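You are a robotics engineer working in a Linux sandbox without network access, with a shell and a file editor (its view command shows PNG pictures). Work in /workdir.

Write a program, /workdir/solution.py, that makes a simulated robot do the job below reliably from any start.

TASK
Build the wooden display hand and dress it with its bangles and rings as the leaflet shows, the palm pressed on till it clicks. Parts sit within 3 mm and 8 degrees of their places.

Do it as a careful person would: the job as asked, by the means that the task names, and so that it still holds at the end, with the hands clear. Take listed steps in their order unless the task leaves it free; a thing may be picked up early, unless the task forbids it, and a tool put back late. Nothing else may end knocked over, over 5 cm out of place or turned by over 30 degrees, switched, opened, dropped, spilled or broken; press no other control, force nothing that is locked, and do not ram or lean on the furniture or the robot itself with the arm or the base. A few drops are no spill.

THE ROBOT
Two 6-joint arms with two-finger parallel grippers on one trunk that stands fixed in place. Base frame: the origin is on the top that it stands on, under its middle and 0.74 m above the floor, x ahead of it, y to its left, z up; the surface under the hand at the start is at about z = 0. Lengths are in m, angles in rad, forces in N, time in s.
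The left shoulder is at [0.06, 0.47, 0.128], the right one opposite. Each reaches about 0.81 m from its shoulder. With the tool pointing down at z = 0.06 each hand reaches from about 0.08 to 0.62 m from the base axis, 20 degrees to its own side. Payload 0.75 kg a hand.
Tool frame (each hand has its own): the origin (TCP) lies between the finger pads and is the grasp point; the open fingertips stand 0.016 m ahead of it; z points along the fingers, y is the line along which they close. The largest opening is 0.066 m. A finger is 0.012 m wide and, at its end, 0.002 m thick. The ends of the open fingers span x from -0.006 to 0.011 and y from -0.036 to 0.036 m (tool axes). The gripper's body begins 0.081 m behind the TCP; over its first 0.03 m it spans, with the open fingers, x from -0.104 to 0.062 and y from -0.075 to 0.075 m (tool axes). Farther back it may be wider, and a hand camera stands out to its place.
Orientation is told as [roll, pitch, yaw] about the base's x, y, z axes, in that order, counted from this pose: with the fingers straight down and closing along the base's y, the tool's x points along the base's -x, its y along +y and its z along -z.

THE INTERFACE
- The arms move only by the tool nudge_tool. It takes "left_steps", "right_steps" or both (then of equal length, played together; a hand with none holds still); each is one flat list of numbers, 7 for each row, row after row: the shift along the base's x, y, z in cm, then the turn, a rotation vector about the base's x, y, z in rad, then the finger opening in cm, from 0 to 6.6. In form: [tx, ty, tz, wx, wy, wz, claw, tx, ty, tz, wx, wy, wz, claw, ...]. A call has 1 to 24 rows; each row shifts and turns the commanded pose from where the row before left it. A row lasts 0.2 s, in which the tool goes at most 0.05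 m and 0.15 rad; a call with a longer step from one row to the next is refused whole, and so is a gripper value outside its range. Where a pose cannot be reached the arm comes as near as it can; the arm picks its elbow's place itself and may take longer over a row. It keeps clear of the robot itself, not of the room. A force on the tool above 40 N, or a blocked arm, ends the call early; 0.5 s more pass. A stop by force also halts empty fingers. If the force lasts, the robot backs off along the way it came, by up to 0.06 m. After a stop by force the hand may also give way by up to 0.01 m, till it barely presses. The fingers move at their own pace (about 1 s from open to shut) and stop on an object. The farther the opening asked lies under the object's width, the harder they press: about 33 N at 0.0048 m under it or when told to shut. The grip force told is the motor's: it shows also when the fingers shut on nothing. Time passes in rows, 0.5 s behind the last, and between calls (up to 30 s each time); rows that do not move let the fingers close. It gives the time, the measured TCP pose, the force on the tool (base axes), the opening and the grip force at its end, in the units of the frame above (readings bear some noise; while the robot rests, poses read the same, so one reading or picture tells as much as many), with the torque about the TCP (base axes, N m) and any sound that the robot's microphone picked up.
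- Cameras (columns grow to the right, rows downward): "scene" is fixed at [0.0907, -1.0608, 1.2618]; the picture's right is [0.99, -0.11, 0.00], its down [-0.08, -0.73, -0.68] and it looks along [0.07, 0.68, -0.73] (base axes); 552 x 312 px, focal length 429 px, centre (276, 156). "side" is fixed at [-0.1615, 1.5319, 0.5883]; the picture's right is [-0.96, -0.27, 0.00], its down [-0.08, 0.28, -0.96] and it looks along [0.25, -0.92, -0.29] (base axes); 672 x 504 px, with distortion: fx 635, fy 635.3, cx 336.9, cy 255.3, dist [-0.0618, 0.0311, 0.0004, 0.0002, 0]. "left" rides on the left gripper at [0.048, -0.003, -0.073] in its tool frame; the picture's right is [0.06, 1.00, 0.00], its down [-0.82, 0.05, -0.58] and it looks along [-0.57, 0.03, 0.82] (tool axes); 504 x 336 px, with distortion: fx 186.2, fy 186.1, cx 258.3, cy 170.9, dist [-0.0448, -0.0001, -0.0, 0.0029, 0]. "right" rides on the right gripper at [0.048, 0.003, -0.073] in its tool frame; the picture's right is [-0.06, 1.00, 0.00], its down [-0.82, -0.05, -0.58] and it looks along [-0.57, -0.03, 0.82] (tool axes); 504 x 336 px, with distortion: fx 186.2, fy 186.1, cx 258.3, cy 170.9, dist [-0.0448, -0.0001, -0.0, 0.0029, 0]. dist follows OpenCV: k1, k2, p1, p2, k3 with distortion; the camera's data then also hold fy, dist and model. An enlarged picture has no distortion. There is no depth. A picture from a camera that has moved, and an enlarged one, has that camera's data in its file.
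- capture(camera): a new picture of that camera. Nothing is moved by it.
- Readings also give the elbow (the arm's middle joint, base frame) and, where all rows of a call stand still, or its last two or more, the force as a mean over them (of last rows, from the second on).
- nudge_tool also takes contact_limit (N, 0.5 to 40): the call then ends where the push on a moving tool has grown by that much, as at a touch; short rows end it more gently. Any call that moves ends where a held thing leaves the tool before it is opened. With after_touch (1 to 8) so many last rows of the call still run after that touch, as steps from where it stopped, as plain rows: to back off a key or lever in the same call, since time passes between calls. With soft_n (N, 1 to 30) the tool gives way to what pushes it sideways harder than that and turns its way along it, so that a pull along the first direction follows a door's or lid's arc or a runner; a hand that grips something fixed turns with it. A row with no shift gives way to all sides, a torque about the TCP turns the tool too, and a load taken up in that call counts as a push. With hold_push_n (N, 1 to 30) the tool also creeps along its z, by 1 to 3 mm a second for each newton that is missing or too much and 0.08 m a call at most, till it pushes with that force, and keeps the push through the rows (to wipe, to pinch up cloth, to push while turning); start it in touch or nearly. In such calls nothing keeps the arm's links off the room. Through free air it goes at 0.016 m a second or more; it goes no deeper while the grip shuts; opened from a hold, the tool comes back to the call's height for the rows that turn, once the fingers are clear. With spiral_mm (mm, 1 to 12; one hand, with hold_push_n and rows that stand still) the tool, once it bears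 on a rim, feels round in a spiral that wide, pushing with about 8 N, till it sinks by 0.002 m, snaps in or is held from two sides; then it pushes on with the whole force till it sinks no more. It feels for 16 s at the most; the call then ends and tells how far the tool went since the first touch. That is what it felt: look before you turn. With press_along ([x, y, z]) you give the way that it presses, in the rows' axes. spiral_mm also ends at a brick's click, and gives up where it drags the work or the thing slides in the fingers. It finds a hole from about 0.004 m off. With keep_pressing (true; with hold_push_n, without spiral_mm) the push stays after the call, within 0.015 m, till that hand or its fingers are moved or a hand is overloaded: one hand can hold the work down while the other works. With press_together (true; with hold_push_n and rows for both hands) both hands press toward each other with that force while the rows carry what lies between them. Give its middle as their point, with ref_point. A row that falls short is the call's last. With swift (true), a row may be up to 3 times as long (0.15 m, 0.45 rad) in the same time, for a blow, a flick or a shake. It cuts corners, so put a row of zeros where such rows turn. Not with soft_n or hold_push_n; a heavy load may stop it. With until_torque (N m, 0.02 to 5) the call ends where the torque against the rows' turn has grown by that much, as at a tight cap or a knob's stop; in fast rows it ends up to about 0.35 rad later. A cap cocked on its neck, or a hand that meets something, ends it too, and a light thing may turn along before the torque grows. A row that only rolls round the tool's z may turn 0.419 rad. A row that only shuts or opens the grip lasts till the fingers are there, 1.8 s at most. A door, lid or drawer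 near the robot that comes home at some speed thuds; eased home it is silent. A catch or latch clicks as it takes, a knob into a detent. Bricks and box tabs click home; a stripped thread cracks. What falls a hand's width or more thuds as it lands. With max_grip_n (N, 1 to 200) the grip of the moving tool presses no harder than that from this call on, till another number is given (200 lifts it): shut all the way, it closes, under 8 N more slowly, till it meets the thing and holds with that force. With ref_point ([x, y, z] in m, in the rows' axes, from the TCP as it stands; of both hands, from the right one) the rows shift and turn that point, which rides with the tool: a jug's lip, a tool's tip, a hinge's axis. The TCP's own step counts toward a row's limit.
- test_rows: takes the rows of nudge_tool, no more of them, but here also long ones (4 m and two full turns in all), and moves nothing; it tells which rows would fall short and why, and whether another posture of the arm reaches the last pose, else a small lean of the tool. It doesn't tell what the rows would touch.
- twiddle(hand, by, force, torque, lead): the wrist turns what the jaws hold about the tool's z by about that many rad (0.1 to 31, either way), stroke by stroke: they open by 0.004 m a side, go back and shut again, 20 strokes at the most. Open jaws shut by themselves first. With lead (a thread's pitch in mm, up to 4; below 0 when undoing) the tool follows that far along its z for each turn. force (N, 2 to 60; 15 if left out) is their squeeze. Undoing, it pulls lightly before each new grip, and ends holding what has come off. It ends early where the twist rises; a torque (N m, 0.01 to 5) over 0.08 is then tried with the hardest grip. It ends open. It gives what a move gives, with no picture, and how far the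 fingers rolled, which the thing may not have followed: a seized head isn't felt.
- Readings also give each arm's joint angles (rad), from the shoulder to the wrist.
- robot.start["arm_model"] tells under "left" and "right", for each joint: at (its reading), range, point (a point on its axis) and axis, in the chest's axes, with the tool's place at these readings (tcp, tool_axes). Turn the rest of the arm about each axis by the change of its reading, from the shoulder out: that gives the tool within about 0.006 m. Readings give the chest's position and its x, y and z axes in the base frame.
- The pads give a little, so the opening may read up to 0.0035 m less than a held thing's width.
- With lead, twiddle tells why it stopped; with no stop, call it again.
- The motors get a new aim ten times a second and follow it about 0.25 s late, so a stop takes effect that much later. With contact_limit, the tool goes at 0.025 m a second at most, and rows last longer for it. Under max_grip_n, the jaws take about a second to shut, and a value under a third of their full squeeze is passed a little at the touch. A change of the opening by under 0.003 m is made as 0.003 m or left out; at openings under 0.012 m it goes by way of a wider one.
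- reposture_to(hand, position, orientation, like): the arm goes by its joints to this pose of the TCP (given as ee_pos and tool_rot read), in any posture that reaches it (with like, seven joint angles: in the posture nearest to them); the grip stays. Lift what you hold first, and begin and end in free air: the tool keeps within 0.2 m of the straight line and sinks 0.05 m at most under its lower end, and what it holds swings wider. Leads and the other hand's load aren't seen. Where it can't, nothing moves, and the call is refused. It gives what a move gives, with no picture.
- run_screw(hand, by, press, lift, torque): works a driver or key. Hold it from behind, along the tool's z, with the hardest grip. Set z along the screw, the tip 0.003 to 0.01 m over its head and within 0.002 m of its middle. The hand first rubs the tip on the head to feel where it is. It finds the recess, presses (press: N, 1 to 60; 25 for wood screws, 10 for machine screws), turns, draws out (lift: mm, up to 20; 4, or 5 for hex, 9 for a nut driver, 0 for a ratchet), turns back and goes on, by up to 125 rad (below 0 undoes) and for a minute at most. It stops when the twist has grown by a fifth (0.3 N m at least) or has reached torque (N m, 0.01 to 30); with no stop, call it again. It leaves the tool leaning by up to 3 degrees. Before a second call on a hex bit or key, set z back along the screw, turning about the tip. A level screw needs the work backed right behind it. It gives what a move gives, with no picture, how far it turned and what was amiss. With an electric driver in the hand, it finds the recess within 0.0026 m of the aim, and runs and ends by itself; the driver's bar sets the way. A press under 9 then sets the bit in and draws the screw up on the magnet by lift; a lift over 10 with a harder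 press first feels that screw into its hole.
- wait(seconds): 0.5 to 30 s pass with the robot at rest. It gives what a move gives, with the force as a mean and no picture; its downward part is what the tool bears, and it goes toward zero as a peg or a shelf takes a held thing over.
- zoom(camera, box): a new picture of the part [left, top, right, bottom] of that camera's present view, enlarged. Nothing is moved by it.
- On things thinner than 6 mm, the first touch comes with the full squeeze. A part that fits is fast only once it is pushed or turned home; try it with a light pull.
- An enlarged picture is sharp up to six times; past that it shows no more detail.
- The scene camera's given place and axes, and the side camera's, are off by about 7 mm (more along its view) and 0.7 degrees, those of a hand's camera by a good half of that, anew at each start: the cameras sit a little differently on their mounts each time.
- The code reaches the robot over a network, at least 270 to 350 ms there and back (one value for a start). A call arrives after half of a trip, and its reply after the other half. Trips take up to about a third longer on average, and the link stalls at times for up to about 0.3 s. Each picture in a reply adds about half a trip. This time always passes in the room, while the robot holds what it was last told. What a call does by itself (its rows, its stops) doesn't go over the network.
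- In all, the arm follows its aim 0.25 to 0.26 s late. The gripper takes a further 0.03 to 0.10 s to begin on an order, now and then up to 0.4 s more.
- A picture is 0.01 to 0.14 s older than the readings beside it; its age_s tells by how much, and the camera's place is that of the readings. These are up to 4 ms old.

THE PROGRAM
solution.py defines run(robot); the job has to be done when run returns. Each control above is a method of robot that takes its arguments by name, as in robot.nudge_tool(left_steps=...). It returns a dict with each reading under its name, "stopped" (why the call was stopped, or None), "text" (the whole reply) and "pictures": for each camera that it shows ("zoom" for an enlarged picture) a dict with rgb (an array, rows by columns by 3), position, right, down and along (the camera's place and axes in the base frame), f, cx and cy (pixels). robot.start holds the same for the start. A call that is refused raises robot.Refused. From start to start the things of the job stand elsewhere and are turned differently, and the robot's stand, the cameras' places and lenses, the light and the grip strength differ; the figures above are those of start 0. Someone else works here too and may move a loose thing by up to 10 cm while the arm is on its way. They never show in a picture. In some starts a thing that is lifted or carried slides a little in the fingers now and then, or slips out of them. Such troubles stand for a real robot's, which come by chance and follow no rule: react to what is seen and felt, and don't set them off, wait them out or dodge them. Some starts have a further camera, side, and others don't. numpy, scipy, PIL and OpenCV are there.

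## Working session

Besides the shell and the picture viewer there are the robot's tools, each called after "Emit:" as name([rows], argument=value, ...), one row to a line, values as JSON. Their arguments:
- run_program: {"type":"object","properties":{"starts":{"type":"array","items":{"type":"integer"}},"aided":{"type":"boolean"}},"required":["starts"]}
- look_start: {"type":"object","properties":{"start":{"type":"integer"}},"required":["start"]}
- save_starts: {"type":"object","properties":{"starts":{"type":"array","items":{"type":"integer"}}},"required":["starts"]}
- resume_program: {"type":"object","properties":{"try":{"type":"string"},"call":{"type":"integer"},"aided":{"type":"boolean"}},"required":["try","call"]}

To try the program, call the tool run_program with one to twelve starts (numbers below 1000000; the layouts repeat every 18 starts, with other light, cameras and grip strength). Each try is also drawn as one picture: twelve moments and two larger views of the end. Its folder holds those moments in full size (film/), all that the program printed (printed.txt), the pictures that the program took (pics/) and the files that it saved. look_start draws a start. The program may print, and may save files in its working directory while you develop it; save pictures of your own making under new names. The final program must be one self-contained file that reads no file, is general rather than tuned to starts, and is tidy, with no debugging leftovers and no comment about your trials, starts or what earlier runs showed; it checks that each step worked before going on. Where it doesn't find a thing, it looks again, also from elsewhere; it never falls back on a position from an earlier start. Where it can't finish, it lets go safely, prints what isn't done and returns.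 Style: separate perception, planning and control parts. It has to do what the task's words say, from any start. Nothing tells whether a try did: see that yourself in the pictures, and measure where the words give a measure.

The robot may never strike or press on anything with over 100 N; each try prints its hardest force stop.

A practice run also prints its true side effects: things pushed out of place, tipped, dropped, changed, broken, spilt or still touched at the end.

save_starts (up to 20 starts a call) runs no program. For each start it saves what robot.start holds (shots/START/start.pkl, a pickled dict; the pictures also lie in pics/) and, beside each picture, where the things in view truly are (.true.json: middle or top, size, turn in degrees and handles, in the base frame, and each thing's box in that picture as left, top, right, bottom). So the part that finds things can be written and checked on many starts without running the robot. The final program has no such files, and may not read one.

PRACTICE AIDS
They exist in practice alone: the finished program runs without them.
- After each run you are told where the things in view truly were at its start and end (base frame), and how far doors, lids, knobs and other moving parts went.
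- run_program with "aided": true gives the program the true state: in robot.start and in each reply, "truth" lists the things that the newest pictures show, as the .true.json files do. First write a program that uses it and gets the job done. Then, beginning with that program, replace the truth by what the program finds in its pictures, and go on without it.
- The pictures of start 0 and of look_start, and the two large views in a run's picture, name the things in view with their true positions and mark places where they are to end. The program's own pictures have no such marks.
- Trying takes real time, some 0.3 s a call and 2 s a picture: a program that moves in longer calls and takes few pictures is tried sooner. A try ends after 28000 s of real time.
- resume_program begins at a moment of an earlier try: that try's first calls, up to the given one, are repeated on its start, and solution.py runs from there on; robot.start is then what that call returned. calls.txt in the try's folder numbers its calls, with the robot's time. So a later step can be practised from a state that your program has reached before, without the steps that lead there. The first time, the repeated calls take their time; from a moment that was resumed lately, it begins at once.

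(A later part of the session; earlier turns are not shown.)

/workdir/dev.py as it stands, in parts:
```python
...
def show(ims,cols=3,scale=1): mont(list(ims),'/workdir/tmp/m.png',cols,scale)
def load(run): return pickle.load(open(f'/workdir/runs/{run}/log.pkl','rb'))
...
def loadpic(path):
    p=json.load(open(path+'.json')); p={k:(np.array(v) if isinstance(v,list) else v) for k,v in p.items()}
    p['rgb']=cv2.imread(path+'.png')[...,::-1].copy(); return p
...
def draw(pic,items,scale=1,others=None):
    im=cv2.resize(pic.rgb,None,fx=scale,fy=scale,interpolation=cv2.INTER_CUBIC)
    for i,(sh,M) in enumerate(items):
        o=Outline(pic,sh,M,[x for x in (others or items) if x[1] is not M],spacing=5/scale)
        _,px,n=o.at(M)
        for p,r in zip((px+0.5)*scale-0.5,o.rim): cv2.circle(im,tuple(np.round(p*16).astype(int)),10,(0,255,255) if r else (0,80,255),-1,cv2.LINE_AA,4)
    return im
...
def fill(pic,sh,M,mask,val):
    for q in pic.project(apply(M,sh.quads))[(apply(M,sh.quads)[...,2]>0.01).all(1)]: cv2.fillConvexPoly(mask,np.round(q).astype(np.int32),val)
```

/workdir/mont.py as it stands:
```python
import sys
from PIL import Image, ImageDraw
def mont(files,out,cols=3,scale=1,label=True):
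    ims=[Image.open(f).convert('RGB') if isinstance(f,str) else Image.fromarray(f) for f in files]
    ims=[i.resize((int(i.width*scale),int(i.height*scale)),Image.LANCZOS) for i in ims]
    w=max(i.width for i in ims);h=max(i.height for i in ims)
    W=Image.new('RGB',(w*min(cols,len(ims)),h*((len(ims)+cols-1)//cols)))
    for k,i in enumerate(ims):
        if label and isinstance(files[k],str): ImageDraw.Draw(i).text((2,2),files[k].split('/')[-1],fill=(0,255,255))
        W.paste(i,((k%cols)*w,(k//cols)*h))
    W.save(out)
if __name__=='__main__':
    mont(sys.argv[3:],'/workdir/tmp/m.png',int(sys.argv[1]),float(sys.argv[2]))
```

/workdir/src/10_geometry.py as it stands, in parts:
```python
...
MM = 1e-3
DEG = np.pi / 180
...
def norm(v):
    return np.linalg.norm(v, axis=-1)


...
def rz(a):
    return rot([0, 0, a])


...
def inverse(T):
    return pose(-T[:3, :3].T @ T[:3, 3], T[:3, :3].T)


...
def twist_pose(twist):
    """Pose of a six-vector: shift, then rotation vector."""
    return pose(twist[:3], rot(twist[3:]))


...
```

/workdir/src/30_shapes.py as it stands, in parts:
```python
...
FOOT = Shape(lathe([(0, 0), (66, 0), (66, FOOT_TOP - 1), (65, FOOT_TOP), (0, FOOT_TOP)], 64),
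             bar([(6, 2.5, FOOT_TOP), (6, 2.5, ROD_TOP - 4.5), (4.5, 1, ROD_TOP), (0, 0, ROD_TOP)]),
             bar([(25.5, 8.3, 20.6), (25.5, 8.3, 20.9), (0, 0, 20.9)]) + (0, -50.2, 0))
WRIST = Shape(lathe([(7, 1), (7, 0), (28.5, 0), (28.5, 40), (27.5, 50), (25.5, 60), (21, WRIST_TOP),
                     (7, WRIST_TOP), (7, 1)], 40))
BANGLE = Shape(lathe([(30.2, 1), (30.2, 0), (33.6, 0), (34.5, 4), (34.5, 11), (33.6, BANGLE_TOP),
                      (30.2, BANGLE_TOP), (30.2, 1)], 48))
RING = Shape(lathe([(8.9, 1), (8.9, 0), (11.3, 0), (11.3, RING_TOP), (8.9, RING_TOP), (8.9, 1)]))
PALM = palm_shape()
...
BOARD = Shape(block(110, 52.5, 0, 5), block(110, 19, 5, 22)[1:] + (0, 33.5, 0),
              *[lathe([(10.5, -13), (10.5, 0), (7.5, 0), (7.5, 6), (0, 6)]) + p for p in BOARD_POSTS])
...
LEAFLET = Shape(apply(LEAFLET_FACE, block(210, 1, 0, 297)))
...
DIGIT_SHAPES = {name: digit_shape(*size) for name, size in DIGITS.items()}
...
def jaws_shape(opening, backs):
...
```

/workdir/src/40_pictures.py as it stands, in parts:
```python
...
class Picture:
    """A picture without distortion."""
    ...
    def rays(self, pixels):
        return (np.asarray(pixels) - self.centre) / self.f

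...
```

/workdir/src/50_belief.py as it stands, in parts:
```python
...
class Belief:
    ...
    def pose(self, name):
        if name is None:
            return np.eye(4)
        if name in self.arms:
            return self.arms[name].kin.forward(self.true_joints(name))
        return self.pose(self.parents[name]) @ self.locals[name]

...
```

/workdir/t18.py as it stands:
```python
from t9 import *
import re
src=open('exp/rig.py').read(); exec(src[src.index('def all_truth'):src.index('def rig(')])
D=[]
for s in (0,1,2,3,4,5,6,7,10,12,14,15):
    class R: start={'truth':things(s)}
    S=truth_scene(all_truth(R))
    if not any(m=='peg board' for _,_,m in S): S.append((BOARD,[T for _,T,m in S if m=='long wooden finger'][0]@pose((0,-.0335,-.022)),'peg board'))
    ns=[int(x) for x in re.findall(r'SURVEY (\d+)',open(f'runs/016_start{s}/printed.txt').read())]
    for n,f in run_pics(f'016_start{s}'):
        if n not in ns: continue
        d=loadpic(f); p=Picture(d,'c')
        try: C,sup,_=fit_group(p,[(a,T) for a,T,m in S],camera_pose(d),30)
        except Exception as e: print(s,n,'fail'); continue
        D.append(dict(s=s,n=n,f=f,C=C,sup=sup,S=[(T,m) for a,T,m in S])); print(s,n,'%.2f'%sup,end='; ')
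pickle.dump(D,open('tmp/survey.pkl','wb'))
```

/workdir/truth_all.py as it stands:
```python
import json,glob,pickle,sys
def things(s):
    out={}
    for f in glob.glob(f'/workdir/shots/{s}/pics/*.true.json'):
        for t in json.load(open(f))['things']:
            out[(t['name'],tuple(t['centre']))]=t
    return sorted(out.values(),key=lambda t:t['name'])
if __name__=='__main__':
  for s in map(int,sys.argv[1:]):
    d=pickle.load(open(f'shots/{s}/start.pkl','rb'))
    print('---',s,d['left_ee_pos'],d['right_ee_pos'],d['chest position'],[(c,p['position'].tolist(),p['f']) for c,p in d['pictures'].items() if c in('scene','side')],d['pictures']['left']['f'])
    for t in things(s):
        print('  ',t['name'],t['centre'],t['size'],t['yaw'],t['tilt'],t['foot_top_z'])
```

View /workdir/tmp/m.png

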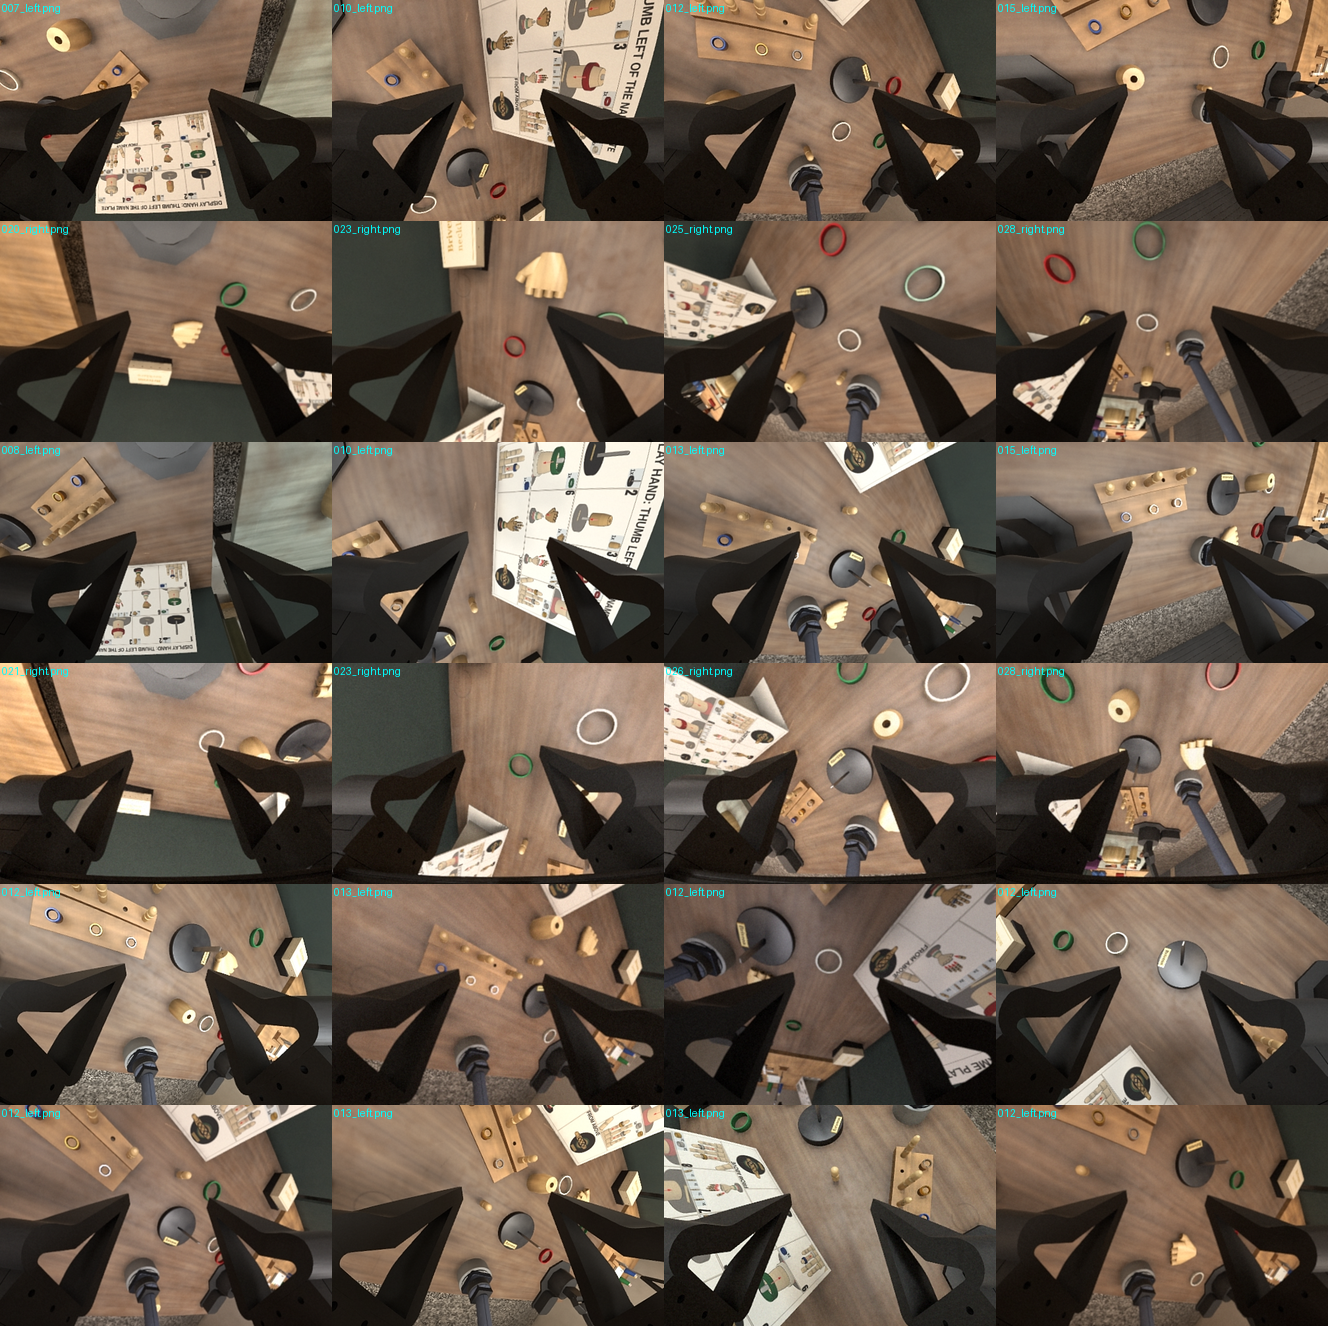

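```bash
cd /workdir && cat > t19.py <<'E'
from dev import *
SH={'display foot':FOOT,'wooden wrist':WRIST,'resin bangle':BANGLE,'band ring':RING,'wooden palm':PALM,'peg board':BOARD,'wooden thumb':DIGIT_SHAPES['thumb'],'medium wooden finger':DIGIT_SHAPES['index'],'long wooden finger':DIGIT_SHAPES['middle'],'short wooden finger':DIGIT_SHAPES['little']}
def feats(rgb,mask):
    f=cv2.GaussianBlur(rgb.astype(np.float32),(0,0),0.8); ref=np.median(f[mask],0); g=np.log((f/ref+0.1)/1.1)
    return np.stack([g.mean(2),g[...,0]-g[...,1],g[...,1]-g[...,2]],-1),ref
if __name__=='__main__':
  D=pickle.load(open('tmp/survey.pkl','rb')); R={}; ims=[]
  for d in D:
    p=Picture(loadpic(d['f']),'c'); V=inverse(d['C']); lab=np.zeros(p.rgb.shape[:2],np.uint8)
    px=np.stack(np.meshgrid(np.arange(504),np.arange(336)),-1); r=np.concatenate([p.rays(px),np.ones((336,504,1))],2)@d['C'][:3,:3].T
    P=d['C'][:3,3]+r*(-d['C'][2,3]/np.minimum(r[...,2:],-1e-3)); tab=(P[...,0]>-0.1)&(P[...,0]<0.45)&(np.abs(P[...,1])<0.55)
    jaw=np.zeros_like(lab); side='left' if 'left' in d['f'] else 'right'
    mount=twist_pose(np.r_[np.array([47.8,2.9 if side=='right' else -2.9,-72.8])*MM,np.array([-26.88,-28.56,90.2] if side=='right' else [-28.07,-26.47,83.6])*DEG])
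    fill(p,jaws_shape(0.066,(90,65,52,0)),inverse(mount),jaw,1); jaw=cv2.dilate(jaw,np.ones((31,31),np.uint8))>0; jaw[130:,:120]=1; jaw[130:,-120:]=1
    F,ref=feats(p.rgb,tab&~jaw)
    if d['n'] in(10,19,20) and d['s'] in(0,3,5,10): ims+= [p.rgb,np.clip(128+F[...,[1,0,2]]*(300,120,300),0,255).astype(np.uint8)]
    if d['sup']<0.62: continue
    items=sorted(enumerate(d['S']),key=lambda x:-1 if x[1][1]=='peg board' else -norm((V@x[1][0])[:3,3]))
    for i,(T,m) in items: fill(p,SH[m],V@T,lab,i+1)
    for i,(T,m) in items:
        k=((cv2.erode((lab==i+1).astype(np.uint8),np.ones((3,3),np.uint8))>0))&~jaw
        if k.sum()>25:
            v=np.median(F[k],0)
            if 'bangle' in m: m='red' if v[1]>0.15 else 'green' if v[1]<-0.35 else 'white'
            R.setdefault(m,[]).append(v)
    R.setdefault('table ref',[]).append([ref.mean()/100,np.log(ref[0]/ref[1]),np.log(ref[1]/ref[2])])
  np.set_printoptions(precision=2)
  for m,v in R.items(): v=np.percentile(v,(3,15,50,85,97),0).T; print(m.ljust(22),len(R[m]),'L',v[0],'rg',v[1],'gb',v[2])
  show(ims,4,0.66)
E
python3 t19.py
```

```text
peg board              62 L [-0.42  0.01  0.11  0.2   0.24] rg [0.03 0.04 0.05 0.08 0.1 ] gb [0.08 0.09 0.15 0.19 0.21]
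red                    32 L [-1.03 -0.95 -0.65 -0.11 -0.  ] rg [0.3  0.42 0.74 0.87 0.91] gb [-0.15 -0.13 -0.07  0.    0.05]
white                  50 L [-0.23 -0.06  0.2   0.49  0.59] rg [-0.26 -0.16 -0.1  -0.07  0.08] gb [-0.15 -0.13 -0.07 -0.02  0.01]
display foot           63 L [-1.27 -0.61 -0.43 -0.2  -0.1 ] rg [-0.15 -0.14 -0.12 -0.07  0.06] gb [-0.16 -0.15 -0.13 -0.08  0.05]
wooden thumb           33 L [-0.28 -0.2  -0.05  0.06  0.2 ] rg [0.   0.03 0.05 0.06 0.08] gb [0.15 0.16 0.18 0.2  0.22]
medium wooden finger   61 L [-0.29 -0.2  -0.07  0.08  0.2 ] rg [0.01 0.03 0.06 0.09 0.11] gb [0.16 0.19 0.22 0.25 0.27]
short wooden finger    24 L [-0.26 -0.17 -0.07  0.08  0.16] rg [0.02 0.04 0.06 0.08 0.09] gb [0.17 0.19 0.21 0.23 0.26]
band ring              96 L [-0.39 -0.29 -0.1   0.2   0.45] rg [-0.21 -0.14  0.    0.12  0.18] gb [-0.51 -0.34  0.06  0.37  0.48]
long wooden finger     29 L [-0.23 -0.19 -0.07  0.02  0.13] rg [0.03 0.05 0.07 0.1  0.11] gb [0.16 0.19 0.22 0.26 0.29]
table ref              73 L [0.93 1.05 1.19 1.36 1.45] rg [0.15 0.16 0.21 0.25 0.27] gb [0.13 0.15 0.18 0.23 0.26]
wooden palm            38 L [-0.24  0.32  0.46  0.51  0.54] rg [-0.15 -0.12 -0.05 -0.01  0.07] gb [0.   0.07 0.12 0.16 0.21]
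green                  35 L [-0.95 -0.87 -0.7  -0.52 -0.23] rg [-0.67 -0.65 -0.54 -0.49 -0.45] gb [0.16 0.25 0.29 0.34 0.37]
wooden wrist           39 L [-0.52 -0.18  0.01  0.18  0.45] rg [-0.13 -0.07  0.04  0.07  0.09] gb [-0.11  0.06  0.21  0.23  0.26]
```

View /workdir/tmp/m.png

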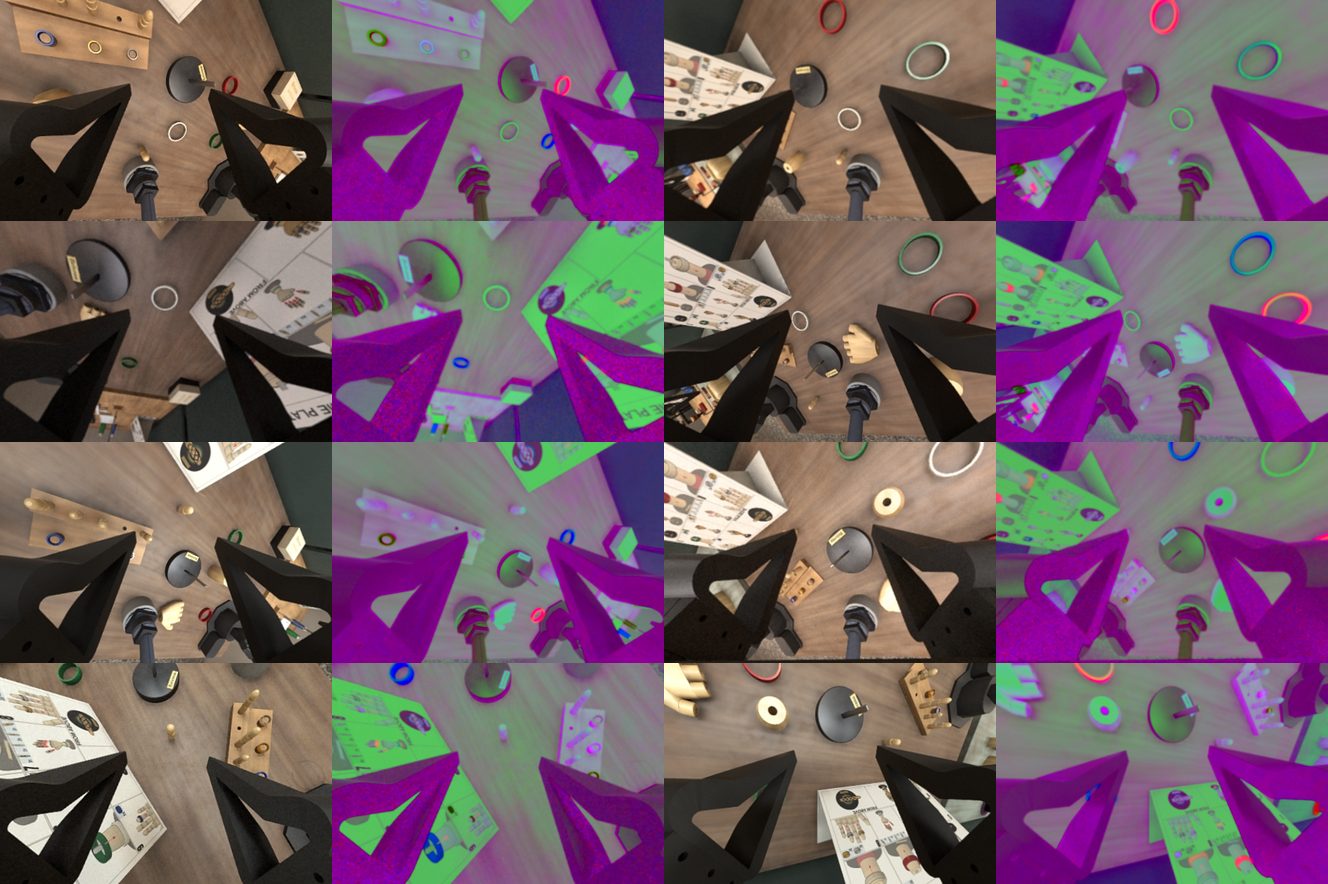

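```bash
cd /workdir
python3 - <<'E'
from dev import *
from truth_all import things
for s in (0,1,8): print([(t['name'],t['centre'],t['size'],t['yaw'],t['tilt'],t['foot_top_z']) for t in things(s) if t['name'] in('leaflet','necklace case')])
D=pickle.load(open('tmp/survey.pkl','rb')); ims=[]
for d in D:
    L=[t for t in things(d['s']) if t['name']=='leaflet']
    if L and (d['s'],d['n']) in((5,6),(10,6),(10,19),(7,8),(4,8),(10,17)):
        T=pose((*L[0]['centre'][:2],0),rz(L[0]['yaw']*DEG)); ims.append(draw(Picture(loadpic(d['f']),'c'),[(LEAFLET,inverse(d['C'])@T)]))
show(ims,3,0.9)
E
```

```text
[('necklace case', [0.56, -0.44, 0.053], [0.16, 0.11, 0.035], -87.0, 0, [0.035, 0.07]), ('necklace case', [0.56, -0.44, 0.018], [0.16, 0.11, 0.035], -94.0, 0, [0.0, 0.035])]
[('leaflet', [0.584, 0.372, 0.133], [0.42, 0.193, 0.265], -97.0, 0, [0.0, 0.265]), ('necklace case', [0.66, -0.44, 0.053], [0.16, 0.11, 0.035], -87.0, 0, [0.035, 0.07])]
[('leaflet', [0.57, 0.189, 0.133], [0.42, 0.193, 0.265], -88.0, 0, [0.0, 0.265])]
```

View /workdir/tmp/m.png

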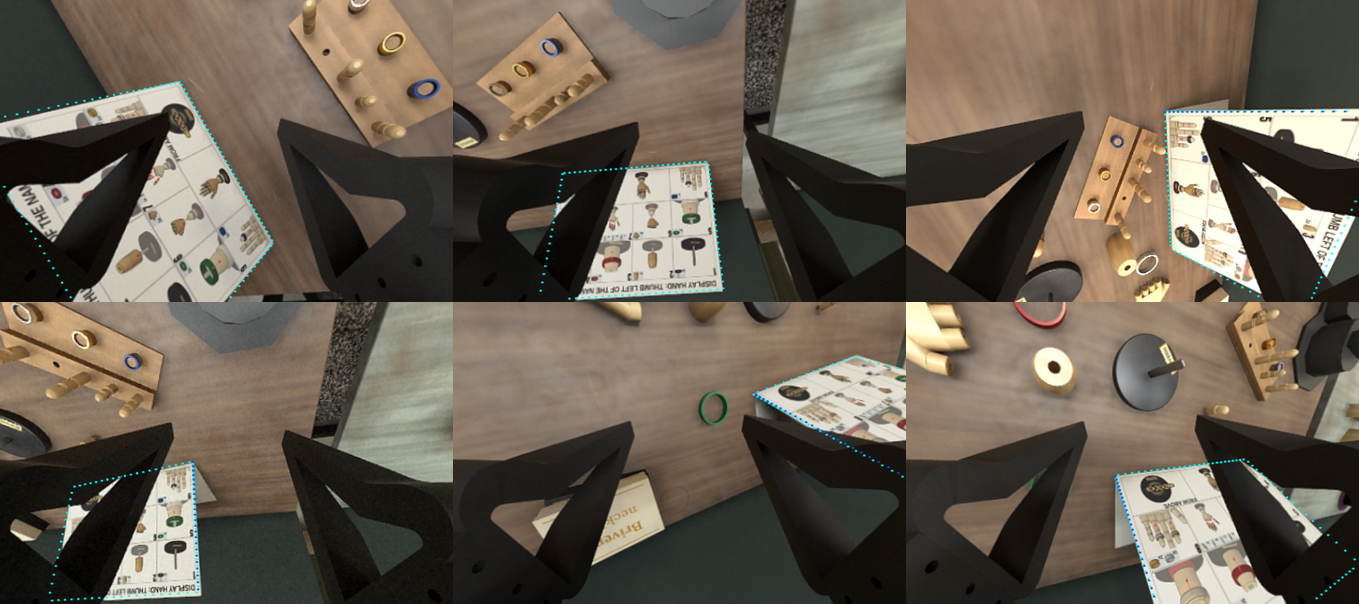

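```bash
cd /workdir && ls && wc -l src/*.py exp/*.py
```

```text
__pycache__
build.sh
dev.py
exp
mont.py
pics
runs
shapefit.py
shots
solution.py
src
start0
t1.py
t10.py
t11.py
t12.py
t13.py
t14.py
t15.py
t16.py
t17.py
t18.py
t19.py
t2.py
t3.py
t4.py
t5.py
t6.py
t7.py
t8.py
t9.py
tmp
truth_all.py
  105 src/10_geometry.py
   65 src/20_kinematics.py
  156 src/30_shapes.py
   38 src/35_kit.py
  185 src/40_pictures.py
  140 src/50_belief.py
   76 src/55_eyes.py
  158 src/60_room.py
  197 src/65_plans.py
  192 src/70_arm.py
  176 src/80_work.py
   34 exp/e1.py
   23 exp/e2.py
   43 exp/e3.py
   51 exp/e4.py
   27 exp/e5.py
   16 exp/e6.py
   24 exp/e7.py
   96 exp/rig.py
   46 exp/simple.py
 1848 total
```

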